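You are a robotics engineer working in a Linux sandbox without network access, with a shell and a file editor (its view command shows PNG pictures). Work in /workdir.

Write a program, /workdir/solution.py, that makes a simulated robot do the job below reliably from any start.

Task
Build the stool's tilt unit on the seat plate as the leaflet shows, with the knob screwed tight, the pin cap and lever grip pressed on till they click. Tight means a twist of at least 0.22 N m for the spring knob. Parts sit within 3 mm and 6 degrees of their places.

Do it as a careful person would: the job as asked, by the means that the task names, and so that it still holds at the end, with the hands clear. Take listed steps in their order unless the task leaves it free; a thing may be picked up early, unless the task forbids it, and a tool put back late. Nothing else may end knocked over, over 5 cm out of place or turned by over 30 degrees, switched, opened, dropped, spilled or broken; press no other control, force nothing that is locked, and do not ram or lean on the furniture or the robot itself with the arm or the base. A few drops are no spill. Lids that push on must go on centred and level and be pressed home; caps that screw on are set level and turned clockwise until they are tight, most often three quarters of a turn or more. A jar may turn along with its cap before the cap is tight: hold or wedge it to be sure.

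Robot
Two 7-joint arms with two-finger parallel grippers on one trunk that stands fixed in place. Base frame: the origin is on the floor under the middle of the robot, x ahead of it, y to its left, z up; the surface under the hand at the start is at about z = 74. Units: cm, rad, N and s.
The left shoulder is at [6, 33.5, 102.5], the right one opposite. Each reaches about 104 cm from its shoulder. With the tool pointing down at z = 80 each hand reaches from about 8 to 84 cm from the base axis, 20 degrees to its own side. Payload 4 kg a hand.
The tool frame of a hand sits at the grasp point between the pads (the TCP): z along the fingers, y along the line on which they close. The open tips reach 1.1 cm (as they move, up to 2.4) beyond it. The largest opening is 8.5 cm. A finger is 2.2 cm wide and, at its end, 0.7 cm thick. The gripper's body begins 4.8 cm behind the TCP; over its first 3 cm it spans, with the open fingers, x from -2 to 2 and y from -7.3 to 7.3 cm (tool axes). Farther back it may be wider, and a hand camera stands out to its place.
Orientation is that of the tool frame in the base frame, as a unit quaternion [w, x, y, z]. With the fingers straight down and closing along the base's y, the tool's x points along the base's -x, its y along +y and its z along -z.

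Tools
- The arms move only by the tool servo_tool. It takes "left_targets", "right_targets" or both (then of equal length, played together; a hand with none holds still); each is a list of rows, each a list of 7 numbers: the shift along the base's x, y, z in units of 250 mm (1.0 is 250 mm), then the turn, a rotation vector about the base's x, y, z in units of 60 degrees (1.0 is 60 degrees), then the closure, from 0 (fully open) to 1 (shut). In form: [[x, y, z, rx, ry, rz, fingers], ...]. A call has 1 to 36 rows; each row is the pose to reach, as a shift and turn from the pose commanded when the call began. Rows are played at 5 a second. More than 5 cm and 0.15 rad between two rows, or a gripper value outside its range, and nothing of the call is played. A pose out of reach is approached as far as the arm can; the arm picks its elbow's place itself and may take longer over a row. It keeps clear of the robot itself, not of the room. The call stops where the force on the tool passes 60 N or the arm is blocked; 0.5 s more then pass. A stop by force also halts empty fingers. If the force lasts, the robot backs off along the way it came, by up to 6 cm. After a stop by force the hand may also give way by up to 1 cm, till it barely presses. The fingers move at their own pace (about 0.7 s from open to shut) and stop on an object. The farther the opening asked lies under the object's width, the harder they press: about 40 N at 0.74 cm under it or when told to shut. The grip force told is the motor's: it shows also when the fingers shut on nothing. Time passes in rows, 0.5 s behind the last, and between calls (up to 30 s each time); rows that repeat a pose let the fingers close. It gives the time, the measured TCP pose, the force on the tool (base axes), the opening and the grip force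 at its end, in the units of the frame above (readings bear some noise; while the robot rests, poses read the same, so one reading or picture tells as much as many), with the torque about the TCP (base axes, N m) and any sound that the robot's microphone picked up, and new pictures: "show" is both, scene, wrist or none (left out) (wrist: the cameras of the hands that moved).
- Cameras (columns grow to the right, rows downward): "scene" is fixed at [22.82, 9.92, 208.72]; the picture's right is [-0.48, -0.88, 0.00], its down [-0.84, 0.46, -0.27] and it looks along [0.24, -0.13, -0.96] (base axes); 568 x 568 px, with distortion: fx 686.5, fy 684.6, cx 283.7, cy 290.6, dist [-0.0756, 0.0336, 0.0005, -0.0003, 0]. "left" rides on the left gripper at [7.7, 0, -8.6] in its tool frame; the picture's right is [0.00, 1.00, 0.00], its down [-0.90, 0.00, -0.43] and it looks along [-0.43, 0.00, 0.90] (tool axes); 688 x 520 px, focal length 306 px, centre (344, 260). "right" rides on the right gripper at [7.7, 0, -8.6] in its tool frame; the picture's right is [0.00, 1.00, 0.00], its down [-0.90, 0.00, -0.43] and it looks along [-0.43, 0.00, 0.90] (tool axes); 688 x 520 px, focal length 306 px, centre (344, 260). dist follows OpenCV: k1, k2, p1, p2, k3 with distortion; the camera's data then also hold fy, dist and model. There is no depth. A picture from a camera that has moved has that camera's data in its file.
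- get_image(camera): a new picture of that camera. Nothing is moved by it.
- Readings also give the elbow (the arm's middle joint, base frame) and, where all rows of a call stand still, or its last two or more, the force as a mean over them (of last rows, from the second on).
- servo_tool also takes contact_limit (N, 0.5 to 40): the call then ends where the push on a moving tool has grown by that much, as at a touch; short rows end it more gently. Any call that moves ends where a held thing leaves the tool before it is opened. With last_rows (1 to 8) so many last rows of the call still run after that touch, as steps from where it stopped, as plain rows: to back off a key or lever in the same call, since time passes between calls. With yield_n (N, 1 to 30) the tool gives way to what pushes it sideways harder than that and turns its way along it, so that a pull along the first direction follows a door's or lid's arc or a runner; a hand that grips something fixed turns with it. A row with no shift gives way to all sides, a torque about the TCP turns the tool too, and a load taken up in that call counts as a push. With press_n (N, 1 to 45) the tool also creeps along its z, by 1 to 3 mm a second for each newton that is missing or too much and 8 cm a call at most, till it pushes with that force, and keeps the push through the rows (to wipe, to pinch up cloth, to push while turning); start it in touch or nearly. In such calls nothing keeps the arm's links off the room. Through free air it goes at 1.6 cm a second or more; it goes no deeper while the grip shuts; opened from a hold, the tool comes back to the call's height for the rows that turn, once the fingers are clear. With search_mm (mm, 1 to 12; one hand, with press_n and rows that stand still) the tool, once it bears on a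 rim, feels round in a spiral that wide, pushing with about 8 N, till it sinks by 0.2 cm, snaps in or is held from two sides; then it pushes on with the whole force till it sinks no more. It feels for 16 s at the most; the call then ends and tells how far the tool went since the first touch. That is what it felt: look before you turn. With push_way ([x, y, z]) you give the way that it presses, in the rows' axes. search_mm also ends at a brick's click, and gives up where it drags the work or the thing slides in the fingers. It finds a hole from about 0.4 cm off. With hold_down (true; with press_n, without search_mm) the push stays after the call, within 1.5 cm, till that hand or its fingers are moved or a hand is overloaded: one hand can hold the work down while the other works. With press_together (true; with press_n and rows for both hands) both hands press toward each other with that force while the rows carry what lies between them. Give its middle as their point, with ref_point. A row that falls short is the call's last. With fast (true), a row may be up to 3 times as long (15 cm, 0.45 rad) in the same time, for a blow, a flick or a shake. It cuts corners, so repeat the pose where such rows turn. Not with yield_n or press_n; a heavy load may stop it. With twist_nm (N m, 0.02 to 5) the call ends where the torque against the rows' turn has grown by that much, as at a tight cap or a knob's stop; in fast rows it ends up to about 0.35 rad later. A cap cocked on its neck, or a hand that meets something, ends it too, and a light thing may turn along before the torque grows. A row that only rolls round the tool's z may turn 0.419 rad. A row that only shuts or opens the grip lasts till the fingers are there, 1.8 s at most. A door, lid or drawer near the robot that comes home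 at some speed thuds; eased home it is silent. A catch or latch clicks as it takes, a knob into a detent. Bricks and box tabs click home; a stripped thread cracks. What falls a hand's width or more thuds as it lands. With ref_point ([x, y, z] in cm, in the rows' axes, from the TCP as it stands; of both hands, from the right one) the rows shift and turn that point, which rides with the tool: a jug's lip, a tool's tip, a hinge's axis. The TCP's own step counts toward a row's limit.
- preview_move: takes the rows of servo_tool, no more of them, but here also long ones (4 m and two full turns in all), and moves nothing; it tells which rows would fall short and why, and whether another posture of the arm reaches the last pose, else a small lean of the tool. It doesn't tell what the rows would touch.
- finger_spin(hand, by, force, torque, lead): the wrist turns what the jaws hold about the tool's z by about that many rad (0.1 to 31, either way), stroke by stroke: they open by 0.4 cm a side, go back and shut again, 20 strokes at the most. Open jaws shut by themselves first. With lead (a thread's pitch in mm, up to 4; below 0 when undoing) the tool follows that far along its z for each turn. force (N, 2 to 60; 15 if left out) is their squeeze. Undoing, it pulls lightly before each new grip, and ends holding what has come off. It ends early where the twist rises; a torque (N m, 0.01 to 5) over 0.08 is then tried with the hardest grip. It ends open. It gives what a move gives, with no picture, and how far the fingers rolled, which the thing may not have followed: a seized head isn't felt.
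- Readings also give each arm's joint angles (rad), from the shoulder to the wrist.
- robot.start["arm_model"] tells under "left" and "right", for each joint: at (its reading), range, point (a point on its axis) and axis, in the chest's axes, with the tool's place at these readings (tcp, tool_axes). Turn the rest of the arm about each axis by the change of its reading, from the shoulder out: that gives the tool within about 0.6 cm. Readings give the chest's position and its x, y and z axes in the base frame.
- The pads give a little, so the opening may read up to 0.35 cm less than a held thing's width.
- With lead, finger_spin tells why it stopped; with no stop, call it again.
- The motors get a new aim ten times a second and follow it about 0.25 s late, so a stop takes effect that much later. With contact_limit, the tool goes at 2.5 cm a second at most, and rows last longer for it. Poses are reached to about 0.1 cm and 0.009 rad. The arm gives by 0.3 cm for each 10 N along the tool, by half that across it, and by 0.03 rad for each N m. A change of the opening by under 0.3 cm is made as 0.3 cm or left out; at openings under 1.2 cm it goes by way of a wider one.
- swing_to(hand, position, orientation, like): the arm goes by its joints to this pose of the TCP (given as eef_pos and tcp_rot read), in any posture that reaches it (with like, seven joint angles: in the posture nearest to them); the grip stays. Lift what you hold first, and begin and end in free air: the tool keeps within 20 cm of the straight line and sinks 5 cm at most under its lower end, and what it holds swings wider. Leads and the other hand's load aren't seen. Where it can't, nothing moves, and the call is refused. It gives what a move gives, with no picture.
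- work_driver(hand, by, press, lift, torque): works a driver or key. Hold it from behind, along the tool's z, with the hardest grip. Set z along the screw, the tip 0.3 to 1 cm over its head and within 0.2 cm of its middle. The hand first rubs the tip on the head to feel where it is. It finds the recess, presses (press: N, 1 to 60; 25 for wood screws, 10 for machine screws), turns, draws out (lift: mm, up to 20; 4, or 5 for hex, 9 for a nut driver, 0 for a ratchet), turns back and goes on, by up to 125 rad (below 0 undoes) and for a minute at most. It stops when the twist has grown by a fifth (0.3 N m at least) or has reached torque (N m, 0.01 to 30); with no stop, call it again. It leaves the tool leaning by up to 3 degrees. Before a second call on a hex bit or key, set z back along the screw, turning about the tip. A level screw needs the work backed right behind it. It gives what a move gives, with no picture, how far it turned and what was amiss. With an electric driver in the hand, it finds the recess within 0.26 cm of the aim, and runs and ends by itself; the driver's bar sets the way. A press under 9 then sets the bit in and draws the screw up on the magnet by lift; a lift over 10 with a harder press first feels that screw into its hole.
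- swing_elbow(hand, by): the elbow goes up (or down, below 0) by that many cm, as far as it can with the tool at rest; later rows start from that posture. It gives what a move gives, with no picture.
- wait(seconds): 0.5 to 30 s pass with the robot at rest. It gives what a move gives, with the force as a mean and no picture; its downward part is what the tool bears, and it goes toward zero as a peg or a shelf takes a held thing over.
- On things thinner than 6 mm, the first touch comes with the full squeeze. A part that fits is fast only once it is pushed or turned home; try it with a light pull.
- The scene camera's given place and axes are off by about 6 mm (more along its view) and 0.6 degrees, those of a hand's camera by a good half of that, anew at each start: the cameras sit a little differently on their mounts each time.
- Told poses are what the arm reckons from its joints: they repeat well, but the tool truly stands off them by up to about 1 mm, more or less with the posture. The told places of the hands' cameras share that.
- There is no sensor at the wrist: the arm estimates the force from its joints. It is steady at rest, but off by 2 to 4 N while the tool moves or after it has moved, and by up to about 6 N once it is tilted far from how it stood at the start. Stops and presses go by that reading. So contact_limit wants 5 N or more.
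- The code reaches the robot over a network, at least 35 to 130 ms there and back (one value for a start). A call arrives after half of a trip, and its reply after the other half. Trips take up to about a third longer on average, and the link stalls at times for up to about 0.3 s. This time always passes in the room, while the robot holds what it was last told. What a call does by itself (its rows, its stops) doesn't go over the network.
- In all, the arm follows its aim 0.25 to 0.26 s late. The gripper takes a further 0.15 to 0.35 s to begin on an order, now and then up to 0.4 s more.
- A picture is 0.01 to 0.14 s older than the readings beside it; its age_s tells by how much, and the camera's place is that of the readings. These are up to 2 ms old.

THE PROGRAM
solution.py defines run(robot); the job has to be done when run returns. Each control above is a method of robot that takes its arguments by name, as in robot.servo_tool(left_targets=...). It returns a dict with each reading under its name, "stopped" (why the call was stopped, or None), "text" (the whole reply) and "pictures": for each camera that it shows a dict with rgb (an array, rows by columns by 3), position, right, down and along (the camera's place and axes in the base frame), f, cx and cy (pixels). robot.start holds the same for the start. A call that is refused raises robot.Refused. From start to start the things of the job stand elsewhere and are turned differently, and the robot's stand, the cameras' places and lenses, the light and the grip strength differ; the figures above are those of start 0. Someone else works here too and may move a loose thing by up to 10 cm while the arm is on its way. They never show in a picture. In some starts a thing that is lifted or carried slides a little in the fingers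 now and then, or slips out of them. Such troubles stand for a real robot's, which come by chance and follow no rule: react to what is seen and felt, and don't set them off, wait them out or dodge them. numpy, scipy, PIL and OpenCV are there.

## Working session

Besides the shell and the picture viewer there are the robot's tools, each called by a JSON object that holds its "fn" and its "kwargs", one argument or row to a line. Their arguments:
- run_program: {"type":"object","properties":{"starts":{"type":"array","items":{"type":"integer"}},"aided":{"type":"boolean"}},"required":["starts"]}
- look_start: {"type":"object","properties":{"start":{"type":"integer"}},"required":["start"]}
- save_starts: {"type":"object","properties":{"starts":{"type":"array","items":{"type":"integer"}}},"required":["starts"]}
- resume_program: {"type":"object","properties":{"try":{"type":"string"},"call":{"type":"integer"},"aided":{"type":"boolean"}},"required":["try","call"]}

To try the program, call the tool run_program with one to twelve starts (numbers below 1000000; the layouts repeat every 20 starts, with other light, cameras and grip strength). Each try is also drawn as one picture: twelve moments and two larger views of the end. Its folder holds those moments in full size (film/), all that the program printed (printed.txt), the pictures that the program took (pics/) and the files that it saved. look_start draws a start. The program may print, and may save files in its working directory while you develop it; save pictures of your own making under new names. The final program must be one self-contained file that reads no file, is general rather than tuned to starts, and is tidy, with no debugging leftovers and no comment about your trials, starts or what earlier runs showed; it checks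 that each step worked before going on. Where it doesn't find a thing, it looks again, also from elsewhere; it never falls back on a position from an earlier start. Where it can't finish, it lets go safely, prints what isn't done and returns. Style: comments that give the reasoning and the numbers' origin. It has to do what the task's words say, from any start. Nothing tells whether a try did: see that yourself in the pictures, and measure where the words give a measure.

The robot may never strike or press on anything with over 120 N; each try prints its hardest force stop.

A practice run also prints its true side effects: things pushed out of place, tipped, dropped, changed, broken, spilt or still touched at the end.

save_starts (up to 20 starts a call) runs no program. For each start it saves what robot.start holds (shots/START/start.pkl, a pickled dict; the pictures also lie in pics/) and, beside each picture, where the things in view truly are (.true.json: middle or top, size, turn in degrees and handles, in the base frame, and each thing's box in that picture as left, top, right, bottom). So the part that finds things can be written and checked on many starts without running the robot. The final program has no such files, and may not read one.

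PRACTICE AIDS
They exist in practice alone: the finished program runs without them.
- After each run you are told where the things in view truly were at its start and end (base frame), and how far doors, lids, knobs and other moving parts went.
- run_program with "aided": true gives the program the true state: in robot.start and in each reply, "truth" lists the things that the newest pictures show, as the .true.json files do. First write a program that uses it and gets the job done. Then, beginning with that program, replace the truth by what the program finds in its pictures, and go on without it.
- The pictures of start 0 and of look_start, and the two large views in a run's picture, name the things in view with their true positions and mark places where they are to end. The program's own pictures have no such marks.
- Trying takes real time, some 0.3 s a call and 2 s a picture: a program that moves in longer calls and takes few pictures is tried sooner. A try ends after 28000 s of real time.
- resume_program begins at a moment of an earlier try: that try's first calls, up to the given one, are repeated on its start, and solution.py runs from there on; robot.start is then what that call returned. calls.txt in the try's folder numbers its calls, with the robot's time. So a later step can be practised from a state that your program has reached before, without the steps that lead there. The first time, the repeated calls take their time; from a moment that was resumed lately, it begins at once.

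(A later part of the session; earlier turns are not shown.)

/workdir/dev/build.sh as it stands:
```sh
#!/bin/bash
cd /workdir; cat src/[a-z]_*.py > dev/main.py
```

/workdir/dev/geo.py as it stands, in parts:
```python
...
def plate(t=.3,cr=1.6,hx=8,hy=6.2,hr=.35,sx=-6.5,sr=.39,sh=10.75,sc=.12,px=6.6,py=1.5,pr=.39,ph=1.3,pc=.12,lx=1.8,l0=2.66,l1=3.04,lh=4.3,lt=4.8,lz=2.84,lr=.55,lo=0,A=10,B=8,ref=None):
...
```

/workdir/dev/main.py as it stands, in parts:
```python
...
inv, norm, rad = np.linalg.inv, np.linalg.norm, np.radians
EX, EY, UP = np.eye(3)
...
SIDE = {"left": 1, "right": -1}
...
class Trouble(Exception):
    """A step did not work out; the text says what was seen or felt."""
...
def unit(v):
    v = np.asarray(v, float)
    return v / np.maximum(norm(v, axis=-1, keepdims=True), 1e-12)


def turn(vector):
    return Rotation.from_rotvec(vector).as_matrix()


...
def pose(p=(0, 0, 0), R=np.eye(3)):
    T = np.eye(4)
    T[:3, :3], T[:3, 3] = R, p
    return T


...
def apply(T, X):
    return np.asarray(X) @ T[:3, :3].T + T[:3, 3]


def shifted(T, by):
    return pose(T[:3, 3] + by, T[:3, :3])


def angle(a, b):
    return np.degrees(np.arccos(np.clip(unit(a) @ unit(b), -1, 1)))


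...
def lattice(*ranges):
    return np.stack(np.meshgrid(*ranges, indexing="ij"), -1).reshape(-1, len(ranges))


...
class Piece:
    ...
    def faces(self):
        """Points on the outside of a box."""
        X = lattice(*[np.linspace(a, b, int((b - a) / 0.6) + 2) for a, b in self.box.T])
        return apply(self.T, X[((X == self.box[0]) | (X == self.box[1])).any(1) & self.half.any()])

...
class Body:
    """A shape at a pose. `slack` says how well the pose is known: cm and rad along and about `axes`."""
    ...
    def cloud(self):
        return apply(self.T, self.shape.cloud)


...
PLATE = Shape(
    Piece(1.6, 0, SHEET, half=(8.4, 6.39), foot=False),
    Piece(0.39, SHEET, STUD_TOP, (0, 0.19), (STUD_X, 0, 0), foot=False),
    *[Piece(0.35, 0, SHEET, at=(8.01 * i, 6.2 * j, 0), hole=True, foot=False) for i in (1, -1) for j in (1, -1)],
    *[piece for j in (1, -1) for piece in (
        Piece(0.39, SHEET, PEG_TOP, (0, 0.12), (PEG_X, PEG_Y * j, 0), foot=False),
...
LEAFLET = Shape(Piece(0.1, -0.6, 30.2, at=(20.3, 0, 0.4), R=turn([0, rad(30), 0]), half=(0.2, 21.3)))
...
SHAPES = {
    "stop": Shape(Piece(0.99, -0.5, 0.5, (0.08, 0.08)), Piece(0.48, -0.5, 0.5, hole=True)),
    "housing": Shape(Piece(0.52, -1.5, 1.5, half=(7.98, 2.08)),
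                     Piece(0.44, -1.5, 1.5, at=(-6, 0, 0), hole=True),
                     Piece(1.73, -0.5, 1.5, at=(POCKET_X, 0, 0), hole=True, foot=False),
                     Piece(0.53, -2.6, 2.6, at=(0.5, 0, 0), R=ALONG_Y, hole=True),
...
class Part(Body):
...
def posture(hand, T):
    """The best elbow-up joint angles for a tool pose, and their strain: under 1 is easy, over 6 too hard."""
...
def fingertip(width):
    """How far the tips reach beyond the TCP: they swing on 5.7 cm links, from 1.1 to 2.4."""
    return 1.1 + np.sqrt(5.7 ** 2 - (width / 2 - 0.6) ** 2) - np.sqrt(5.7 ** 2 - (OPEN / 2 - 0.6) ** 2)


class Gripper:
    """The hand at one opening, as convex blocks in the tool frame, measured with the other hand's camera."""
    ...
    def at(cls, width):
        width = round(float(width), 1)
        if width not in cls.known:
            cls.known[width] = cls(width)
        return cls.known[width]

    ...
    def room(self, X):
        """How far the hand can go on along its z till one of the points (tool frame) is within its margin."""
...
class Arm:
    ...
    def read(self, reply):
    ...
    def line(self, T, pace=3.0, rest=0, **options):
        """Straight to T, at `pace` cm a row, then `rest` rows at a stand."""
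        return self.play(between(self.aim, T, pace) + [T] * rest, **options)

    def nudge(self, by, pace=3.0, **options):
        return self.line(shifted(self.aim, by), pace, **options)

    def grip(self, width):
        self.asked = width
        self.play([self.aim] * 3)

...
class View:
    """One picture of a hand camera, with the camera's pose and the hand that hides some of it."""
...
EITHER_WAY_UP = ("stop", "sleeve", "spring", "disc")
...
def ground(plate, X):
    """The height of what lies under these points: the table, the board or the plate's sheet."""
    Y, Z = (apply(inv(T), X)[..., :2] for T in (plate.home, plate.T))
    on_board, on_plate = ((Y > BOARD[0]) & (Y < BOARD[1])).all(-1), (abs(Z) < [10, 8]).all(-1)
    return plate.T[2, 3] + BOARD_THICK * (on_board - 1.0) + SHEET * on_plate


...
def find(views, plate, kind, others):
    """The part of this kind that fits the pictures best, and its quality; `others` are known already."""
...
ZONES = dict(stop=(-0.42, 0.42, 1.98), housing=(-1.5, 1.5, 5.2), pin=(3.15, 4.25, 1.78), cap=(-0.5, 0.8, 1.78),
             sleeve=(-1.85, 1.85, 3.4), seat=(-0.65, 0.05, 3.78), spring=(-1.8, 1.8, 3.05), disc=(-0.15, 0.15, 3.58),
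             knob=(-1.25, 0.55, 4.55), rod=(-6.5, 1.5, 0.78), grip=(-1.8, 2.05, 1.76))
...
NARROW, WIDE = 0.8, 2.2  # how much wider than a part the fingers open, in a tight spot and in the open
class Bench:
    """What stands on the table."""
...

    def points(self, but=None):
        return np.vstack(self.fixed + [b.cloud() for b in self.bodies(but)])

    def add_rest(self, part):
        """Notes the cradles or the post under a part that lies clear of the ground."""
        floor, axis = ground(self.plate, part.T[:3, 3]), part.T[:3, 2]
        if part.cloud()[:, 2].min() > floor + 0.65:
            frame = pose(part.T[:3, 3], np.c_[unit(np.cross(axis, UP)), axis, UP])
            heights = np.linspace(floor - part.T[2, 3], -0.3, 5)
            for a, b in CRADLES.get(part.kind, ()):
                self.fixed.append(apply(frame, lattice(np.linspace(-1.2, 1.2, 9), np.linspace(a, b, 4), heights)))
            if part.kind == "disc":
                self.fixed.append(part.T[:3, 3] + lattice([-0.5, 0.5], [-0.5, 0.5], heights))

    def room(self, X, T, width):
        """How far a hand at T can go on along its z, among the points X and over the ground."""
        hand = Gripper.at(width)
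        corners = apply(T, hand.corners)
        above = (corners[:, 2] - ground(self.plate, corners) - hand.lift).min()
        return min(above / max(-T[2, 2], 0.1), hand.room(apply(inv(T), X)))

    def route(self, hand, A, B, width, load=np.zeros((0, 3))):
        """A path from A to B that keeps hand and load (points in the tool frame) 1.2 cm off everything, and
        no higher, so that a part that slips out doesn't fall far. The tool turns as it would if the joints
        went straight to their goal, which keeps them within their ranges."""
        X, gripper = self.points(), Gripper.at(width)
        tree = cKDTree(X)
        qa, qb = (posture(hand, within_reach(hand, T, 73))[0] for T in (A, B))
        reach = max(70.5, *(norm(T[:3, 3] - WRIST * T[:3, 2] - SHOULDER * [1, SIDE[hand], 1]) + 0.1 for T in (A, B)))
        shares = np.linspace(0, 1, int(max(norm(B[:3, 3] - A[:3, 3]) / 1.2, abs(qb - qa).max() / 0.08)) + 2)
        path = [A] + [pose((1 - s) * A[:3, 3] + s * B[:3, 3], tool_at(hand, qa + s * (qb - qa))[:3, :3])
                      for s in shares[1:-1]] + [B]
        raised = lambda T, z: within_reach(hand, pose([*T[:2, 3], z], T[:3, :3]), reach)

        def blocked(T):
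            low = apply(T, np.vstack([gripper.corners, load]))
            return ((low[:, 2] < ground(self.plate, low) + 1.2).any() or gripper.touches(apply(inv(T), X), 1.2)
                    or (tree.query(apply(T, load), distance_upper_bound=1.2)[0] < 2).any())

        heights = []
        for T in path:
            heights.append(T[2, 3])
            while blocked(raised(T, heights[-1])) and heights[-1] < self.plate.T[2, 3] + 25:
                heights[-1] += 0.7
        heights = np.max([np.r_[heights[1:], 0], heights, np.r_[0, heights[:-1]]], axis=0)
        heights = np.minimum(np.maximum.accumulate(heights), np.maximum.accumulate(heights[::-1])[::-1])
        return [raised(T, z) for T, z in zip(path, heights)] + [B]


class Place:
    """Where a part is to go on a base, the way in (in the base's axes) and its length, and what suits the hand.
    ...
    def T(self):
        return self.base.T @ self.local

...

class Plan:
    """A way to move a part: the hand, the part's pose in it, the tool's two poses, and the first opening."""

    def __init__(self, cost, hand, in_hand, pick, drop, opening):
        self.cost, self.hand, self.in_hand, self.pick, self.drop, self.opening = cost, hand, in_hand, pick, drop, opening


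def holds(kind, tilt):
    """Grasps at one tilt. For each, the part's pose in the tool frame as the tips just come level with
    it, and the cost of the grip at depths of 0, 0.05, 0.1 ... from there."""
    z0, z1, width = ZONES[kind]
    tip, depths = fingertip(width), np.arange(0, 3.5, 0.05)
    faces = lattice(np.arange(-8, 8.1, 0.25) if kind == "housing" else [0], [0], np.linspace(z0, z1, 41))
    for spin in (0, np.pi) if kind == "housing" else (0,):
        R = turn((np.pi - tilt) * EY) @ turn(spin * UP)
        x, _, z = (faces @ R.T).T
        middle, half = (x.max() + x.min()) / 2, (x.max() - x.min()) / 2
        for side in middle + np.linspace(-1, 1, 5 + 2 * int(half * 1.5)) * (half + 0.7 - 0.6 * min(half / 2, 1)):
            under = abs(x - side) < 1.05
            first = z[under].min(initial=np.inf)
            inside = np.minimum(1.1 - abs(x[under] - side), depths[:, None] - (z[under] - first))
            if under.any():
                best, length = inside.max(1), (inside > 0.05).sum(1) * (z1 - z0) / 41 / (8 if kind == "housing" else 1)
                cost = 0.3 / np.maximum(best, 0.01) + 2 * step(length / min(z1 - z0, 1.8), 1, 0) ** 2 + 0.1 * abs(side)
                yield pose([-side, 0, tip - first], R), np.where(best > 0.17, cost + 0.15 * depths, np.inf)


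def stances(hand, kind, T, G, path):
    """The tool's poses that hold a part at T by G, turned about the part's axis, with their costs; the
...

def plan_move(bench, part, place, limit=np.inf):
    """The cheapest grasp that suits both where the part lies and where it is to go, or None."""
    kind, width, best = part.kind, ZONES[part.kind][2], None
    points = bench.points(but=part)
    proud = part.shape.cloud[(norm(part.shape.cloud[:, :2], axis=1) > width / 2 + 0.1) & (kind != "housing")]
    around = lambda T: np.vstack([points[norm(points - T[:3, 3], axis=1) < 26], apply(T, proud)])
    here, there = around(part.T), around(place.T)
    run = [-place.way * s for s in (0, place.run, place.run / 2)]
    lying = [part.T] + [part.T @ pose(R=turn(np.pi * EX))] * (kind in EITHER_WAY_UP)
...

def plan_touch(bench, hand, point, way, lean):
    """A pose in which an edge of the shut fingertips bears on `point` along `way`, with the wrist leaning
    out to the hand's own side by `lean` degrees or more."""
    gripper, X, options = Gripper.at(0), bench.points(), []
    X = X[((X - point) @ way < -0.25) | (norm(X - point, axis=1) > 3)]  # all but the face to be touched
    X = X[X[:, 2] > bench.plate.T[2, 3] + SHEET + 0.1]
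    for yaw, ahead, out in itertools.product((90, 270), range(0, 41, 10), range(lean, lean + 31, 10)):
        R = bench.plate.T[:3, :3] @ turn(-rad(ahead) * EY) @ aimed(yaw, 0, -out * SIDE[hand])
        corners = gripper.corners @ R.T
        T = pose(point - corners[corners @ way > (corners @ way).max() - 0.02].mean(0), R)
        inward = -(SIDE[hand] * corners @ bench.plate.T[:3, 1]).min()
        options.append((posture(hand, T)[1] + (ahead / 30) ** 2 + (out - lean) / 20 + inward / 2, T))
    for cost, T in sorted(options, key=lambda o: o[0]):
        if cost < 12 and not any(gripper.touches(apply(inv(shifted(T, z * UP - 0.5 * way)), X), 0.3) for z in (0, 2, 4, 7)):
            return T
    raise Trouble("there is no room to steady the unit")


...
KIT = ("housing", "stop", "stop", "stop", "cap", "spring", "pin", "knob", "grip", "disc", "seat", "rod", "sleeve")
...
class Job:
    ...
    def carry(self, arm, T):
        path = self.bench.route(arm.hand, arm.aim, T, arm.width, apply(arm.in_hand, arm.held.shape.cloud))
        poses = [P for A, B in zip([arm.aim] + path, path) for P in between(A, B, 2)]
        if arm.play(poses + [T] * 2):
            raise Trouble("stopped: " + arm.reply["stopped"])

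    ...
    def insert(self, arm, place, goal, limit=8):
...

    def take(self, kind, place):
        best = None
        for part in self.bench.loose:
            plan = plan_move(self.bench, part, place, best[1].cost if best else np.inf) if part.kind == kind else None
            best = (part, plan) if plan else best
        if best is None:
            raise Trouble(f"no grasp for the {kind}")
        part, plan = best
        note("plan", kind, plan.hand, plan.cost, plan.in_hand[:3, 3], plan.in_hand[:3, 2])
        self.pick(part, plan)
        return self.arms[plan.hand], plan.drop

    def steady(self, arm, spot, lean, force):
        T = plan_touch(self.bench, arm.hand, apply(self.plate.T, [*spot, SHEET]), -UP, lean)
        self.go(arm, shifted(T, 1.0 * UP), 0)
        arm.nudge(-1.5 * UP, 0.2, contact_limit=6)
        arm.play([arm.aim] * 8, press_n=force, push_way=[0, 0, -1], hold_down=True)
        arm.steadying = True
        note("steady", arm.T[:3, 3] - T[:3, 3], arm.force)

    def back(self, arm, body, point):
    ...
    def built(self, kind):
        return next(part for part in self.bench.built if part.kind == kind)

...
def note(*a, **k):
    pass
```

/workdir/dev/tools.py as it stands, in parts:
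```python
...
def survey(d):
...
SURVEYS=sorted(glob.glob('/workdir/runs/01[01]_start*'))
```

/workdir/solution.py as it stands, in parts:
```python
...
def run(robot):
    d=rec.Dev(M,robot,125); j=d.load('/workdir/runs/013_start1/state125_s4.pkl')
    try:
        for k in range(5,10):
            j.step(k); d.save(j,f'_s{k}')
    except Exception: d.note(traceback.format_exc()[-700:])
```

```bash
cd /workdir; cat >> dev/tools.py <<'EOF'
def load(path):
    class U(pickle.Unpickler):
        def persistent_load(u,k): return None if k in('view','robot') else getattr(M,k) if k in('PLATE','LEAFLET') else M.SHAPES[k]
    return U(open(path,'rb')).load()
def loadview(path):
    raw,mount,error,bodies=pickle.load(open(path,'rb'))
    v=M.View(*raw,mount.copy()); v.error=error; v.place()
    return v,[M.Body(M.PLATE,T) if k=='plate' else M.Part(k,T) for k,T in bodies]
EOF
cat > t11.py <<'EOF'
import sys; sys.path.insert(0,'dev')
from tools import *
from main import *
j=load('runs/013_start1/state125_s4.pkl')
kind,place=j.place(5)
part=[p for p in j.bench.loose if p.kind==kind][0]
print(part.T, apply(inv(j.plate.T),place.T[:3,3]), place.way)
width=ZONES[kind][2]
for tilt in (-100,-110,-120,-130,70,60):
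  for G,costs in holds(kind,rad(tilt)):
    st=stances('right',kind,place.T,G,[0,-place.way*place.run]); sp=stances('right',kind,part.T,G,[0,3*UP])
    r=[]
    for c,S in st[:3]:
        tool=S@inv(G); y=-apply(inv(j.plate.T) @ tool, Gripper.at(width).corners)[:, 1]
        r.append((round(c,1),round(j.bench.room(j.bench.points(part),tool,width+NARROW),2),round((y-(1.5 - 0.2 * Gripper.at(width).corners[:, 2])).min(),2)))
    print(tilt,G[:3,3],round(costs.min(),2),costs.argmin()*0.05,[tuple(map(float,x)) for x in r],[(float(round(c,1)),float(round(j.bench.room(j.bench.points(part),S@inv(G),width+NARROW),2))) for c,S in sp[:2]])
EOF
python t11.py
```

```text
[[ -0.     -1.      0.008  56.001]
 [  0.      0.008   1.    -21.858]
 [ -1.      0.      0.     76.895]
 [  0.      0.      0.      1.   ]] [ 0.079 -4.01   2.791] [-0.001  1.     0.001]
-100 [1.296 0.    2.366] 1.43 0.7000000000000001 [(0.0, -1.78, -4.27), (0.1, -2.0, -4.27), (0.1, -1.99, -4.28)] [(0.0, 0.24), (0.1, 0.08)]
-100 [0.722 0.    2.468] 0.58 1.25 [(0.0, -1.68, -3.69), (0.1, -1.9, -3.69), (0.1, -1.89, -3.7)] [(0.0, 0.22), (0.1, 0.07)]
-100 [0.148 0.    2.501] 0.47 1.2000000000000002 [(0.0, -1.65, -3.12), (0.1, -1.87, -3.12), (0.1, -1.85, -3.12)] [(0.0, -1.65), (0.1, -2.27)]
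-100 [-0.426  0.     2.501] 0.53 1.1 [(0.0, 0.82, -2.56), (0.1, 0.75, -2.55), (0.1, 0.74, -2.56)] [(0.0, -2.09), (0.1, -2.43)]
-100 [-1.     0.     2.501] 1.38 0.6000000000000001 [(0.0, 2.0, -1.99), (0.1, 1.78, -1.99), (0.1, 1.8, -1.99)] [(0.0, -2.31), (0.1, -2.56)]
-110 [1.269 0.    2.33 ] 1.39 0.8 [(0.2, -1.56, -2.03), (0.2, -1.76, -2.03), (0.2, -1.75, -2.04)] [(0.2, 0.24), (0.2, 0.09)]
-110 [0.705 0.    2.53 ] 0.59 1.4500000000000002 [(0.2, -1.36, -1.44), (0.2, -1.56, -1.43), (0.2, -1.55, -1.44)] [(0.2, 0.21), (0.2, -2.12)]
-110 [0.141 0.    2.586] 0.49 1.3 [(0.2, -0.98, -0.89), (0.2, -0.84, -0.88), (0.2, -0.83, -0.89)] [(0.2, -2.19), (0.2, -2.58)]
-110 [-0.423  0.     2.586] 0.51 1.1 [(0.2, 0.63, -0.36), (0.2, 0.7, -0.36), (0.2, 0.73, -0.36)] [(0.2, -2.53), (0.2, -2.77)]
-110 [-0.987  0.     2.586] 1.33 0.6000000000000001 [(0.2, 1.99, 0.17), (0.2, 1.65, 0.17), (0.2, 1.72, 0.17)] [(0.2, -2.71), (0.2, -3.0)]
-120 [1.224 0.    2.307] 1.36 0.9 [(0.4, -1.28, 0.2), (0.4, -1.46, 0.2), (0.5, -1.46, 0.2)] [(0.4, 0.25), (0.4, -2.12)]
-120 [0.677 0.    2.616] 0.61 1.6500000000000001 [(0.4, -0.97, 0.83), (0.4, -1.15, 0.83), (0.5, -1.15, 0.83)] [(0.4, -2.3), (0.4, -2.69)]
-120 [0.13  0.    2.665] 0.5 1.4000000000000001 [(0.4, -0.31, 1.33), (0.4, -0.24, 1.32), (0.5, -0.28, 1.33)] [(0.4, -2.55), (0.4, -2.93)]
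-120 [-0.417  0.     2.665] 0.49 1.1 [(0.4, 0.72, 1.8), (0.4, 0.71, 1.8), (0.5, 0.7, 1.8)] [(0.4, -2.96), (0.4, -3.26)]
-120 [-0.964  0.     2.665] 1.29 0.6000000000000001 [(0.4, 1.61, 2.27), (0.4, 1.56, 2.27), (0.5, 1.57, 2.28)] [(0.4, -3.29), (0.4, -3.59)]
-130 [1.163 0.    2.318] 1.29 1.0 [(0.6, -0.93, 1.2), (0.7, -1.09, 1.2), (0.7, -1.09, 1.2)] [(0.6, -2.52), (0.7, -3.04)]
-130 [0.639 0.    2.736] 0.63 1.9000000000000001 [(0.6, -0.3, 1.87), (0.7, -0.43, 1.87), (0.7, -0.43, 1.87)] [(0.6, -2.63), (0.7, -3.09)]
-130 [0.115 0.    2.736] 0.51 1.5 [(0.6, 0.17, 2.27), (0.7, 0.19, 2.27), (0.7, 0.19, 2.27)] [(0.6, -3.12), (0.7, -3.45)]
-130 [-0.409  0.     2.736] 0.48 1.05 [(0.6, 0.81, 2.67), (0.7, 0.75, 2.67), (0.7, 0.73, 2.67)] [(0.6, -3.55), (0.7, -3.83)]
-130 [-0.934  0.     2.736] 1.2 0.55 [(0.6, 1.38, 3.07), (0.7, 1.32, 3.07), (0.7, 1.31, 3.07)] [(0.6, -3.72), (0.7, -3.35)]
70 [0.987 0.    2.433] 1.36 0.8 [(0.3, -4.83, -19.98), (0.4, -6.12, -19.98), (0.8, -7.18, -19.97)] [(0.2, -1.15), (0.2, -0.74)]
70 [0.423 0.    2.633] 0.57 1.4500000000000002 [(0.4, -4.63, -20.58), (0.4, -5.92, -20.57), (0.8, -9.66, -20.57)] [(0.2, 0.21), (0.2, 0.06)]
70 [-0.141  0.     2.688] 0.49 1.3 [(0.4, -5.87, -21.12), (0.5, -4.58, -21.13), (0.8, -9.6, -21.12)] [(0.2, 0.27), (0.2, 0.12)]
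70 [-0.705  0.     2.688] 0.54 1.1 [(0.4, -5.87, -21.65), (0.6, -4.58, -21.66), (0.8, -9.6, -21.65)] [(0.2, 0.27), (0.2, 0.12)]
70 [-1.269  0.     2.688] 1.36 0.6000000000000001 [(0.4, -5.87, -22.18), (0.8, -9.6, -22.18), (0.8, -4.58, -22.19)] [(0.2, 0.27), (0.2, 0.12)]
60 [0.964 0.    2.457] 1.33 0.9 [(0.9, -6.07, -25.71), (1.0, -9.75, -25.71), (1.4, -11.02, -25.7)] [(0.4, -0.49), (0.4, -0.17)]
60 [0.417 0.    2.766] 0.58 1.6500000000000001 [(1.0, -9.44, -26.33), (1.1, -5.76, -26.34), (1.4, -10.71, -26.33)] [(0.4, 0.22), (0.4, 0.08)]
60 [-0.13   0.     2.815] 0.5 1.4000000000000001 [(1.0, -6.72, -26.83), (1.3, -5.71, -26.84), (1.4, -10.35, -26.83)] [(0.4, 0.27), (0.4, 0.13)]
60 [-0.677  0.     2.815] 0.52 1.1 [(1.0, -6.72, -27.31), (1.4, -9.14, -27.3), (1.6, -5.71, -27.31)] [(0.4, 0.27), (0.4, 0.13)]
60 [-1.224  0.     2.815] 1.32 0.6000000000000001 [(1.0, -6.69, -27.78), (1.4, -6.91, -27.78), (2.0, -5.65, -27.79)] [(0.4, 0.27), (0.4, 0.13)]
```

```bash
cd /workdir; cat > t11.py <<'EOF'
import sys; sys.path.insert(0,'dev')
from tools import *
from main import *
import cProfile,pstats
j=load('runs/013_start1/state041_cal.pkl')
kind,place=j.place(0)
print(len(j.bench.points()),len(PLATE.cloud),len(LEAFLET.cloud),{k:len(s.cloud) for k,s in SHAPES.items()})
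def f():
    for p in j.bench.loose:
        if p.kind==kind: pl=plan_move(j.bench,p,place); print(pl and pl.cost)
cProfile.run('f()','/tmp/p'); pstats.Stats('/tmp/p').sort_stats('cumtime').print_stats(12)
EOF
python t11.py | cut -c1-150
```

```text
20162 3032 9394 {'stop': 200, 'housing': 1401, 'pin': 484, 'cap': 168, 'sleeve': 728, 'seat': 312, 'spring': 616, 'disc': 140, 'knob': 536, 'rod': 488
1.906527267794142
1.7717253752389572
1.7480079430651916
Tue Dec 29 13:12:20 2026    /tmp/p

         6217589 function calls (6209921 primitive calls) in 9.358 seconds

   Ordered by: cumulative time
   List reduced from 171 to 12 due to restriction <12>

   ncalls  tottime  percall  cumtime  percall filename:lineno(function)
        1    0.000    0.000    9.358    9.358 {built-in method builtins.exec}
        1    0.000    0.000    9.358    9.358 <string>:1(<module>)
        1    0.001    0.001    9.358    9.358 /workdir/t11.py:8(f)
        3    0.053    0.018    9.357    3.119 /workdir/dev/main.py:943(plan_move)
     8110    0.041    0.000    7.233    0.001 /workdir/dev/main.py:846(room)
25696/18028    0.007    0.000    6.898    0.000 {built-in method builtins.min}
     8110    4.087    0.001    6.253    0.001 /workdir/dev/main.py:377(room)
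     8480    0.008    0.000    6.132    0.001 /workdir/dev/main.py:979(<genexpr>)
   546217    1.955    0.000    1.955    0.000 {method 'reduce' of 'numpy.ufunc' objects}
      156    0.026    0.000    1.858    0.012 /workdir/dev/main.py:928(stances)
    24654    0.005    0.000    1.677    0.000 {built-in method builtins.max}
     6882    0.006    0.000    1.672    0.000 /workdir/dev/main.py:937(<genexpr>)
```

```bash
cd /workdir; python - <<'EOF'
p='src/a_shapes.py'; s=open(p).read()
s=s.replace("        X = lattice(*[np.linspace(a, b, int((b - a) / 0.6) + 2) for a, b in self.box.T])","        pitch = max(0.6, self.half.max() / 18)\n        X = lattice(*[np.linspace(a, b, int((b - a) / pitch) + 2) for a, b in self.box.T])")
open(p,'w').write(s)
p='src/e_plan.py'; s=open(p).read()
a=s.index('    def points(self'); b=s.index('    def add_rest')
s=s[:a]+'''    def points(self, but=None):
        """Points on all that stands out from the ground, and on the board's rim."""
        X = np.vstack([b.cloud() for b in self.bodies(but)])
        return np.vstack(self.fixed + [X[X[:, 2] > ground(self.plate, X) + 0.05]])

'''+s[b:]
a=s.index('    def room(self, X, T'); b=s.index('    def route(')
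s=s[:a]+'''    def headroom(self, T, width):
        """How far a hand at T can go on along its z till it is about to touch the ground."""
        hand = Gripper.at(width)
        corners = apply(T, hand.corners)
        return (corners[:, 2] - ground(self.plate, corners) - hand.lift).min() / max(-T[2, 2], 0.1)

    def free_spots(self, part):
        """Spots on the board, well apart, where a part can be put down with room for the hand."""
        X = self.points(but=part)
        grid = apply(self.plate.home, lattice(np.arange(-16, 10), np.arange(-27, 28), [0]))
        ring = (part.shape.radius + 0.7) * unit(lattice([-1, 0, 1], [-1, 0, 1], [0]))
        level = (abs(ground(self.plate, grid[:, None] + ring) - grid[:, None, 2]) < 0.1).all(1)
        clear = cKDTree(X[X[:, 2] > grid[0, 2] + 0.4, :2]).query(grid[:, :2])[0] - part.shape.radius
        merit = np.where(level & (clear > 1), np.minimum(clear, 5) - 0.05 * grid[:, 0] - 0.04 * abs(grid[:, 1]), -np.inf)
        spots = []
        while len(spots) < 5 and merit.max() > -np.inf:
            spots.append(grid[merit.argmax()])
            merit[norm(grid - spots[-1], axis=1) < 9] = -np.inf
        return spots

'''+s[b:]
a=s.index('class Plan:'); b=s.index('def holds(')
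s=s[:a]+'''class Plan:
    """A way to move a part to a place: the hand, the part's pose in it, the tool's poses at both ends, and
    the opening to come with."""

    def __init__(self, cost, part, place, hand, in_hand, pick, drop, opening):
        self.cost, self.part, self.place, self.hand = cost, part, place, hand
        self.in_hand, self.pick, self.drop, self.opening = in_hand, pick, drop, opening


'''+s[b:]
a=s.index('def plan_move('); b=s.index('def plan_touch(')
s=s[:a]+'''def plan_move(bench, part, start, place, limit):
    """The cheapest grasp under the limit that suits the part both at `start` and at its place, or None."""
    kind, width, goal, best = part.kind, ZONES[part.kind][2], place.T, None
    points = bench.points(but=part)
    proud = part.shape.cloud[(norm(part.shape.cloud[:, :2], axis=1) > width / 2 + 0.1) & (kind != "housing")]
    around = lambda T: np.vstack([points[norm(points - T[:3, 3], axis=1) < 24], apply(T, proud)])
    here, there, corners = around(start), around(goal), Gripper.at(width).corners
    run = [-place.way * s for s in (0, place.run, place.run / 2)]
    room = lambda X, tool, w: Gripper.at(w).room(apply(inv(tool), X))
    lying = [start] + [start @ pose(R=turn(np.pi * EX))] * (kind in EITHER_WAY_UP)
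    options, known = [], {}
    for tilt in [place.tilt] if place.strict else range(-180, 180, 10):
        off = 0 if place.tilt is None else min(abs((tilt - place.tilt + 180) % 360 - 180) / 35, 1.5)
        for hand, T, (G, costs) in itertools.product(place.hands, lying, holds(kind, rad(tilt))):
            options.append((off + costs.min(), hand, T, G, off + costs))
    for bound, hand, T, G, costs in sorted(options, key=lambda o: o[0]):
        grip_cost = lambda depth: costs[:max(int(depth / 0.05) + 1, 1)].min()
        ends = []
        for end, at, path in (("drop", goal, run[:2]), (id(T), T, [0, 3 * UP])):
            key = hand, end, tuple(G[:3, :3].round(3).flat), round(G[0, 3] / 2)
            if key not in known:
                known[key] = stances(hand, kind, at, G, path) if bound < limit and all(ends) else []
            ends.append(known[key])
        if not all(ends):
            continue
        drops, picks = [], []
        for found, stands, least in ((drops, ends[0], ends[1][0][0]), (picks, ends[1], ends[0][0][0])):
            for cost, S in stands:
                if bound + cost + least > limit:
                    break
                tool = S @ inv(G)
                depth = bench.headroom(tool, width)
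                if cost + least + grip_cost(depth) > limit or any(
                        c + grip_cost(d) < cost + grip_cost(depth) + 0.1 for c, d, *_ in found):
                    continue
                if found is picks:
                    depth = min(depth, *(room(here, tool, width + w) for w in (0, NARROW)))
                    found.append((cost + 0.7, depth, tool, width + NARROW))
                    found.append((cost, min(depth, room(here, tool, width + WIDE)), tool, width + WIDE))
                elif not place.aside or (SIDE[hand] * apply(inv(bench.plate.T) @ tool, corners)[:, 1]
                                         > 1.5 - 0.2 * corners[:, 2]).all():
                    depth = min(depth, room(there, tool, width + NARROW), *(room(there, shifted(tool, s), width) for s in run))
                    found.append((cost, depth, tool))
            if not any(grip_cost(f[1]) < limit for f in found):
                break
        for (a, room_a, drop), (b, room_b, pick, opening) in itertools.product(drops, picks):
            cost = grip_cost(min(room_a, room_b))
            if a + b + cost < limit:
                limit, deeper = a + b + cost, pose(0.05 * np.argmax(costs == cost) * UP)
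                best = Plan(limit, part, place, hand, inv(deeper) @ G, pick @ deeper, drop @ deeper, opening)
    return best


def stopovers(bench, part, place):
    """Places on the board from which a part may be gripped anew: set as in the unit, or on its side."""
    attitudes, goal = [], place.T[:3, :3]
    if part.kind == "housing" or goal[2, 2] > 0.9:
        attitudes += [goal] + [goal @ turn(np.pi / 2 * axis) for axis in (EX, -EX, EY, -EY)[:2 if part.kind == "housing" else 4]
                               if part.T[2, 2] < 0.7 and part.kind not in ("disc", "seat")]
    else:
        attitudes += [goal, turn(np.pi / 2 * UP) @ goal]
    for R, spot in itertools.product(attitudes, bench.free_spots(part)):
        T = pose(spot - (part.shape.cloud @ R.T)[:, 2].min() * UP, R)
        yield Place(bench.leaflet, inv(bench.leaflet.T) @ T)


def plan_fetch(bench, kind, place):
    """The next move that brings a part of this kind to its place: straight there, or else to a stopover."""
    parts, best, limit = [part for part in bench.loose if part.kind == kind], None, 7.0
    for part in parts:
        best = plan_move(bench, part, part.T, place, limit) or best
        limit = best.cost if best else limit
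    for part in parts:
        for stopover in stopovers(bench, part, place):
            if limit < 4.5:  # good enough
                return best
            second = plan_move(bench, part, stopover.T, place, limit - 1.5)
            first = second and plan_move(bench, part, part.T, stopover, limit - 1.5)
            if first:
                best, limit = first, max(first.cost, second.cost) + 1.5
    return best


'''+s[b:]
open(p,'w').write(s)
p='src/g_job.py'; s=open(p).read()
a=s.index('    def take('); b=s.index('    def steady(')
s=s[:a]+'''    def take(self, kind, place):
        for _ in range(4):
            plan = plan_fetch(self.bench, kind, place)
            if plan is None:
                raise Trouble(f"no grasp for the {kind}")
            note("plan", kind, plan.hand, plan.cost, plan.in_hand[:3, 3], plan.in_hand[:3, 2], plan.place is place or plan.place.local[:3, 3])
            arm = self.arms[plan.hand]
            self.pick(plan.part, plan)
            if plan.place is place:
                return arm, plan.drop
            self.carry(arm, shifted(plan.drop, 1.5 * UP))
            arm.nudge(-1.7 * UP, 0.3, contact_limit=6)
            note("put", arm.T[:3, 3] - plan.drop[:3, 3], arm.force)
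            plan.part.T = plan.place.T
            arm.grip(ZONES[kind][2] + NARROW)
            arm.held = None
            self.bench.loose.append(plan.part)
            arm.line(arm.aim @ pose(-4 * UP), 1)

'''+s[b:]
open(p,'w').write(s)
EOF
bash dev/build.sh
cat > t10.py <<'EOF'
import sys; sys.path.insert(0,'dev')
from tools import *
from main import *
import time
def job_of(d):
    views,plate,st=survey(d)
    c=d+'/parts.pkl'
    if not os.path.exists(c):
        others=[plate,Body(LEAFLET,plate.T)]
        for kind in KIT:
            others.append(find(views,plate,kind,others)[0])
        pickle.dump([(p.kind,p.T) for p in others[2:]],open(c,'wb'))
    b=Bench(plate); b.loose=[Part(k,T) for k,T in pickle.load(open(c,'rb'))]
    for p in b.loose: b.add_rest(p)
    j=Job.__new__(Job); j.plate=plate; j.bench=b
    return j,st
def show(pl):
    kind=pl.part.kind; G=pl.in_hand; w=ZONES[kind][2]; zm=np.mean(ZONES[kind][:2]); m=apply(G,[0,0,zm])
    return f"cost {pl.cost:.1f} {pl.hand:5} tilt {np.degrees(np.arctan2(G[0,2],-G[2,2])):.0f} x {m[0]:.2f} depth {fingertip(w)-m[2]:.2f} +{pl.opening-w:.1f} lean {angle(pl.pick[:3,2],-UP):.0f}/{angle(pl.drop[:3,2],-UP):.0f} strain {posture(pl.hand,pl.pick)[1]:.1f}/{posture(pl.hand,pl.drop)[1]:.1f}"
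if __name__=='__main__':
  for d in SURVEYS:
    if d.split('start')[-1] not in sys.argv[2:]: continue
    j,st=job_of(d); b=j.bench; print('start',st,b.plate.T[:2,3])
    for k in range(13):
        kind,place=j.place(k)
        for _ in range(3):
            t0=time.time(); pl=plan_fetch(b,kind,place); dt=time.time()-t0
            if pl is None: p=[p for p in b.loose if p.kind==kind][0]; print(f"  {kind:8}{dt:4.1f}s NONE at",apply(inv(b.plate.T),p.T[:3,3])); break
            p=pl.part
            if pl.place is not place or pl.cost>float(sys.argv[1]) or _: print(f"  {kind:8}{dt:4.1f}s",show(pl),'' if pl.place is place else f'via {pl.place.local[:3,3].round(1)} {pl.place.local[:3,2].round(1)}')
            if pl.place is place: break
            p.T=pl.place.T
        b.loose.remove(p); b.built.append(Part(kind,place.T))
EOF
(python t10.py 0 20 > /tmp/a.txt &  python t10.py 3 23 24 > /tmp/b.txt; wait); cat /tmp/a.txt /tmp/b.txt
```

```text
start 20 [68.186 -0.153]
  stop     3.2s cost 1.7 left  tilt 30 x -0.85 depth 0.29 +2.2 lean 29/30 strain 0.0/0.0 
  stop    36.8s NONE at [-17.76   16.209   0.5  ]
  stop     0.3s cost 1.3 right tilt 20 x -0.40 depth 0.16 +2.2 lean 20/20 strain 0.0/0.0 
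  housing  0.4s cost 1.2 left  tilt 0 x 3.47 depth 0.05 +2.2 lean 1/0 strain 0.0/0.0 
  pin      0.7s cost 2.8 left  tilt 60 x -1.03 depth 0.27 +2.2 lean 31/30 strain 0.3/0.0 
  cap      0.9s cost 2.8 right tilt -110 x -1.13 depth -0.02 +2.2 lean 20/20 strain 0.0/0.0 
  sleeve   0.4s cost 1.0 right tilt 20 x -0.57 depth -0.44 +2.2 lean 20/20 strain 0.0/0.0 
  seat     1.4s cost 1.3 right tilt 0 x 0.00 depth 0.25 +2.2 lean 0/0 strain 0.0/0.0 
  spring   0.2s cost 0.9 right tilt 20 x -0.57 depth -0.09 +2.2 lean 20/20 strain 0.0/0.0 
  disc     0.1s cost 0.8 right tilt 20 x 0.00 depth 0.61 +2.2 lean 20/20 strain 0.0/0.0 
  knob     0.7s cost 0.8 right tilt 10 x 0.00 depth 0.61 +2.2 lean 10/10 strain 0.2/0.0 via [-15.    7.    1.3] [-0.  0.  1.]
  knob     0.1s cost 0.5 left  tilt 0 x 0.00 depth 0.80 +2.2 lean 0/0 strain 0.0/0.0 
  rod      0.1s cost 0.6 right tilt -100 x 2.31 depth 1.44 +2.2 lean 10/12 strain 0.0/0.0 
  grip     0.4s cost 1.1 right tilt -100 x 0.51 depth 0.32 +2.2 lean 10/12 strain 0.0/0.0 
start 23 [64.615 -3.702]
  stop    21.7s NONE at [-20.102   8.608   0.083]
  knob     0.8s cost 0.9 right tilt -20 x 0.46 depth 0.65 +2.2 lean 20/20 strain 0.0/0.0 via [-15.    7.    1.3] [ 0. -0.  1.]
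  knob     0.1s cost 0.5 left  tilt 0 x 0.00 depth 0.80 +2.2 lean 0/0 strain 0.0/0.0 
start 24 [64.664 -3.619]
  stop    22.0s NONE at [12.884 32.169  0.086]
  spring   1.4s cost 3.5 right tilt 50 x 0.42 depth 0.53 +2.2 lean 42/50 strain 0.0/0.0 
```

```bash
cd /workdir; cat > t11.py <<'EOF'
from t10 import *
def explain(b,part,T,hand,tilts,path=(0,3*UP)):
    kind=part.kind; width=ZONES[kind][2]; X=b.points(part)
    for tilt in tilts:
      for G,costs in holds(kind,rad(tilt)):
        st=stances(hand,kind,T,G,path); need=0.05*np.argmax(costs<9)
        r=[(round(c,1),round(b.headroom(S@inv(G),width),2),round(Gripper.at(width+NARROW).room(apply(G@inv(S),X)),2)) for c,S in st]
        r.sort(key=lambda x:-min(x[1:]))
        print(tilt,G[:3,3].round(2),'need',round(need,2),len(st),[tuple(map(float,x)) for x in r[:3]])
if __name__=='__main__':
    j,st=job_of('runs/011_start20'); b=j.bench
    kind,place=j.place(1); p=[p for p in b.loose if p.kind==kind][0]
    for hand in HANDS: print(hand); explain(b,p,place.T,hand,(10,20,30))
    j,st=job_of('runs/010_start23'); b=j.bench
    p=[p for p in b.loose if p.kind=='stop' and abs(p.T[2,2])<0.5][0]; print(p.T)
    explain(b,p,p.T,'left',(50,60,90))
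EOF
python t11.py
```

```text
left
10 [0.75 0.   2.82] need 0.2 6 [(1.1, 0.49, 0.54), (1.5, 0.49, 0.73), (2.8, 0.49, 0.89)]
10 [0.38 0.   2.82] need 0.2 5 [(2.0, 0.56, 0.73), (1.5, 0.56, 0.54), (0.9, 0.56, 0.26)]
10 [-0.    0.    2.82] need 0.2 5 [(2.6, 0.63, 0.73), (2.0, 0.63, 0.54), (1.4, 0.63, 0.38)]
10 [-0.38  0.    2.82] need 0.2 4 [(1.5, 0.69, 3.36), (2.7, 0.69, 0.54), (1.9, 0.69, 0.38)]
10 [-0.75  0.    2.82] need 0.2 3 [(2.1, 0.76, 3.42), (2.7, 0.76, 1.93), (2.3, 0.76, 0.51)]
20 [0.8 0.  2.8] need 0.25 9 [(0.2, 0.13, 0.55), (0.2, 0.13, 1.42), (0.9, 0.13, 2.57)]
20 [0.4 0.  2.8] need 0.2 9 [(0.2, 0.28, 0.7), (0.2, 0.28, 0.5), (0.2, 0.28, 0.55)]
20 [-0.   0.   2.8] need 0.2 8 [(0.2, 0.42, 0.7), (0.2, 0.42, 0.5), (0.2, 0.42, 0.64)]
20 [-0.4  0.   2.8] need 0.2 8 [(0.2, 0.57, 0.7), (0.2, 0.57, 3.09), (0.2, 0.57, 0.64)]
20 [-0.8  0.   2.8] need 0.2 8 [(0.2, 0.71, 2.1), (0.5, 0.71, 1.19), (0.2, 0.71, 0.7)]
30 [0.85 0.   2.75] need 0.4 9 [(0.4, -0.32, 0.2), (0.8, -0.32, -0.96), (0.5, -0.32, -1.12)]
30 [0.42 0.   2.77] need 0.2 9 [(0.4, -0.05, 1.95), (0.4, -0.05, 0.22), (0.4, -0.05, 0.78)]
30 [-0.    0.    2.77] need 0.2 9 [(0.4, 0.19, 1.63), (0.4, 0.19, 0.22), (0.4, 0.19, 0.78)]
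30 [-0.42  0.    2.77] need 0.2 9 [(0.4, 0.44, 1.47), (0.4, 0.44, 0.46), (0.4, 0.44, 0.78)]
30 [-0.85  0.    2.77] need 0.2 9 [(0.4, 0.68, 1.47), (0.4, 0.68, 0.78), (0.4, 0.68, 0.78)]
right
10 [0.75 0.   2.82] need 0.2 8 [(0.1, 0.49, 2.78), (0.1, 0.49, 0.89), (0.2, 0.49, 3.75)]
10 [0.38 0.   2.82] need 0.2 8 [(0.1, 0.56, 2.78), (0.2, 0.56, 3.75), (0.6, 0.56, 4.48)]
10 [-0.    0.    2.82] need 0.2 7 [(0.4, 0.63, 3.75), (0.8, 0.63, 3.84), (0.5, 0.63, 0.54)]
10 [-0.38  0.    2.82] need 0.2 7 [(0.5, 0.69, 0.94), (1.1, 0.69, 3.84), (2.7, 0.69, 4.56)]
10 [-0.75  0.    2.82] need 0.2 6 [(1.4, 0.76, 1.88), (0.9, 0.76, 0.54), (0.6, 0.76, 0.53)]
20 [0.8 0.  2.8] need 0.25 10 [(0.2, 0.13, 2.57), (0.2, 0.13, 0.55), (1.1, 0.13, 0.54)]
20 [0.4 0.  2.8] need 0.2 10 [(0.2, 0.28, 1.54), (0.2, 0.28, 0.55), (0.2, 0.28, 0.5)]
20 [-0.   0.   2.8] need 0.2 10 [(0.2, 0.42, 3.81), (0.2, 0.42, 0.61), (0.2, 0.42, 0.64)]
20 [-0.4  0.   2.8] need 0.2 9 [(0.2, 0.57, 2.15), (0.2, 0.57, 0.74), (0.2, 0.57, 0.6)]
20 [-0.8  0.   2.8] need 0.2 9 [(0.2, 0.71, 1.22), (0.4, 0.71, 2.1), (0.2, 0.71, 0.66)]
30 [0.85 0.   2.75] need 0.4 10 [(0.4, -0.32, -0.22), (0.4, -0.32, 0.2), (0.5, -0.32, 0.54)]
30 [0.42 0.   2.77] need 0.2 10 [(0.4, -0.05, 0.22), (0.5, -0.05, 0.56), (0.4, -0.05, -0.2)]
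30 [-0.    0.    2.77] need 0.2 10 [(0.4, 0.19, 0.22), (0.6, 0.19, 0.56), (1.3, 0.19, -0.1)]
30 [-0.42  0.    2.77] need 0.2 10 [(0.4, 0.44, 0.46), (0.4, 0.44, 0.78), (0.6, 0.44, 0.56)]
30 [-0.85  0.    2.77] need 0.2 10 [(0.4, 0.68, 0.78), (0.5, 0.68, 0.94), (0.4, 0.68, 0.6)]
[[ 0.    -0.075  0.997 44.51 ]
 [ 0.     0.997  0.075  4.901]
 [-1.     0.     0.    75.064]
 [ 0.     0.     0.     1.   ]]
50 [0.93 0.   2.5 ] need 0.3 9 [(0.6, 1.1, 1.46), (0.7, 0.81, 1.81), (0.8, 0.81, 0.77)]
50 [0.46 0.   2.68] need 0.2 9 [(0.6, 0.47, -0.37), (0.7, 0.6, -0.43), (0.9, 0.32, -1.0)]
50 [-0.    0.    2.68] need 0.2 9 [(0.7, -0.37, -0.75), (0.9, -0.75, -1.0), (0.6, -0.67, -1.11)]
50 [-0.46  0.    2.68] need 0.2 9 [(0.6, -1.06, -1.19), (0.7, -1.36, -0.75), (0.9, -1.67, -1.0)]
50 [-0.93  0.    2.68] need 0.2 9 [(0.6, -1.45, -1.19), (0.7, -1.75, -0.75), (0.9, -1.75, -1.72)]
60 [0.95 0.   2.46] need 0.25 11 [(0.4, 0.99, 1.85), (0.4, 0.73, 2.4), (0.4, 0.73, 1.32)]
60 [0.48 0.   2.62] need 0.2 11 [(0.4, 0.61, 2.19), (0.4, 0.58, 0.41), (0.6, 0.37, -0.41)]
60 [-0.    0.    2.62] need 0.2 11 [(0.4, -0.44, -0.4), (0.4, -0.29, -0.65), (0.6, -0.42, -0.93)]
60 [-0.48  0.    2.62] need 0.2 11 [(0.4, -0.72, -0.98), (0.4, -0.98, -0.65), (0.6, -1.26, -0.93)]
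60 [-0.95  0.    2.62] need 0.2 11 [(0.4, -0.99, -0.98), (0.4, -1.26, -0.65), (0.4, -1.26, -1.5)]
90 [0.99 0.   2.41] need 0.2 13 [(0.0, 0.88, 2.78), (0.1, 0.66, 2.33), (0.1, 0.66, 3.26)]
90 [0.5  0.   2.41] need 0.2 13 [(0.0, 0.88, 2.7), (0.1, 0.66, 2.28), (0.1, 0.66, 3.13)]
90 [-0.    0.    2.41] need 0.2 13 [(0.0, -0.02, 0.03), (0.1, 0.12, -0.25), (0.1, -0.25, -0.26)]
90 [-0.5   0.    2.41] need 0.2 13 [(0.0, -0.02, 0.03), (0.1, -0.25, -0.25), (0.1, -0.25, -0.26)]
90 [-0.99  0.    2.41] need 0.2 13 [(0.0, -0.02, -0.06), (0.1, -0.25, -0.25), (0.4, -0.48, -0.57)]
```

```bash
cd /workdir; cat > t12.py <<'EOF'
from t11 import *
j,st=job_of('runs/011_start20'); b=j.bench
for p in b.loose[:4]: print(p.kind,apply(inv(b.plate.T),p.T[:3,3]),p.T[:3,2])
kind,place=j.place(1)
for p in b.loose[1:4]:
    pl=plan_move(b,p,p.T,place,7); print(pl and show(pl))
p=b.loose[1]
explain(b,p,p.T,'left',(10,20))
EOF
python t12.py
```

```text
housing [-4.484 25.059  1.466] [ 0.002 -0.016  1.   ]
stop [-14.295   7.511   0.487] [-0.009 -0.019  1.   ]
stop [-17.76   16.209   0.5  ] [-0.005 -0.05   0.999]
stop [-17.761  16.202   0.502] [-0. -0.  1.]
cost 1.2 left  tilt 20 x -0.40 depth 0.16 +2.2 lean 19/20 strain 0.0/0.0
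None
None
10 [0.75 0.   2.82] need 0.2 24 [(0.0, 0.51, 4.32), (0.0, 0.51, 3.74), (0.0, 0.5, 4.62)]
10 [0.38 0.   2.82] need 0.2 24 [(0.0, 0.57, 4.32), (0.0, 0.57, 4.82), (0.0, 0.56, 4.62)]
10 [-0.    0.    2.82] need 0.2 24 [(0.0, 0.63, 4.32), (0.0, 0.63, 4.82), (0.0, 0.62, 4.62)]
10 [-0.38  0.    2.82] need 0.2 24 [(0.0, 0.69, 5.04), (0.0, 0.69, 4.82), (0.0, 0.68, 4.62)]
10 [-0.75  0.    2.82] need 0.2 24 [(0.0, 0.75, 5.04), (0.0, 0.75, 4.82), (0.0, 0.74, 4.62)]
20 [0.8 0.  2.8] need 0.25 24 [(0.1, 0.15, 3.97), (0.1, 0.15, 3.23), (0.1, 0.14, 4.19)]
20 [0.4 0.  2.8] need 0.2 24 [(0.1, 0.29, 3.97), (0.1, 0.29, 3.23), (0.2, 0.28, 4.44)]
20 [-0.   0.   2.8] need 0.2 24 [(0.1, 0.42, 3.97), (0.1, 0.42, 4.71), (0.1, 0.41, 4.19)]
20 [-0.4  0.   2.8] need 0.2 24 [(0.1, 0.56, 5.14), (0.1, 0.56, 4.71), (0.1, 0.55, 4.26)]
20 [-0.8  0.   2.8] need 0.2 24 [(0.1, 0.7, 5.14), (0.1, 0.7, 4.71), (0.1, 0.69, 4.84)]
```

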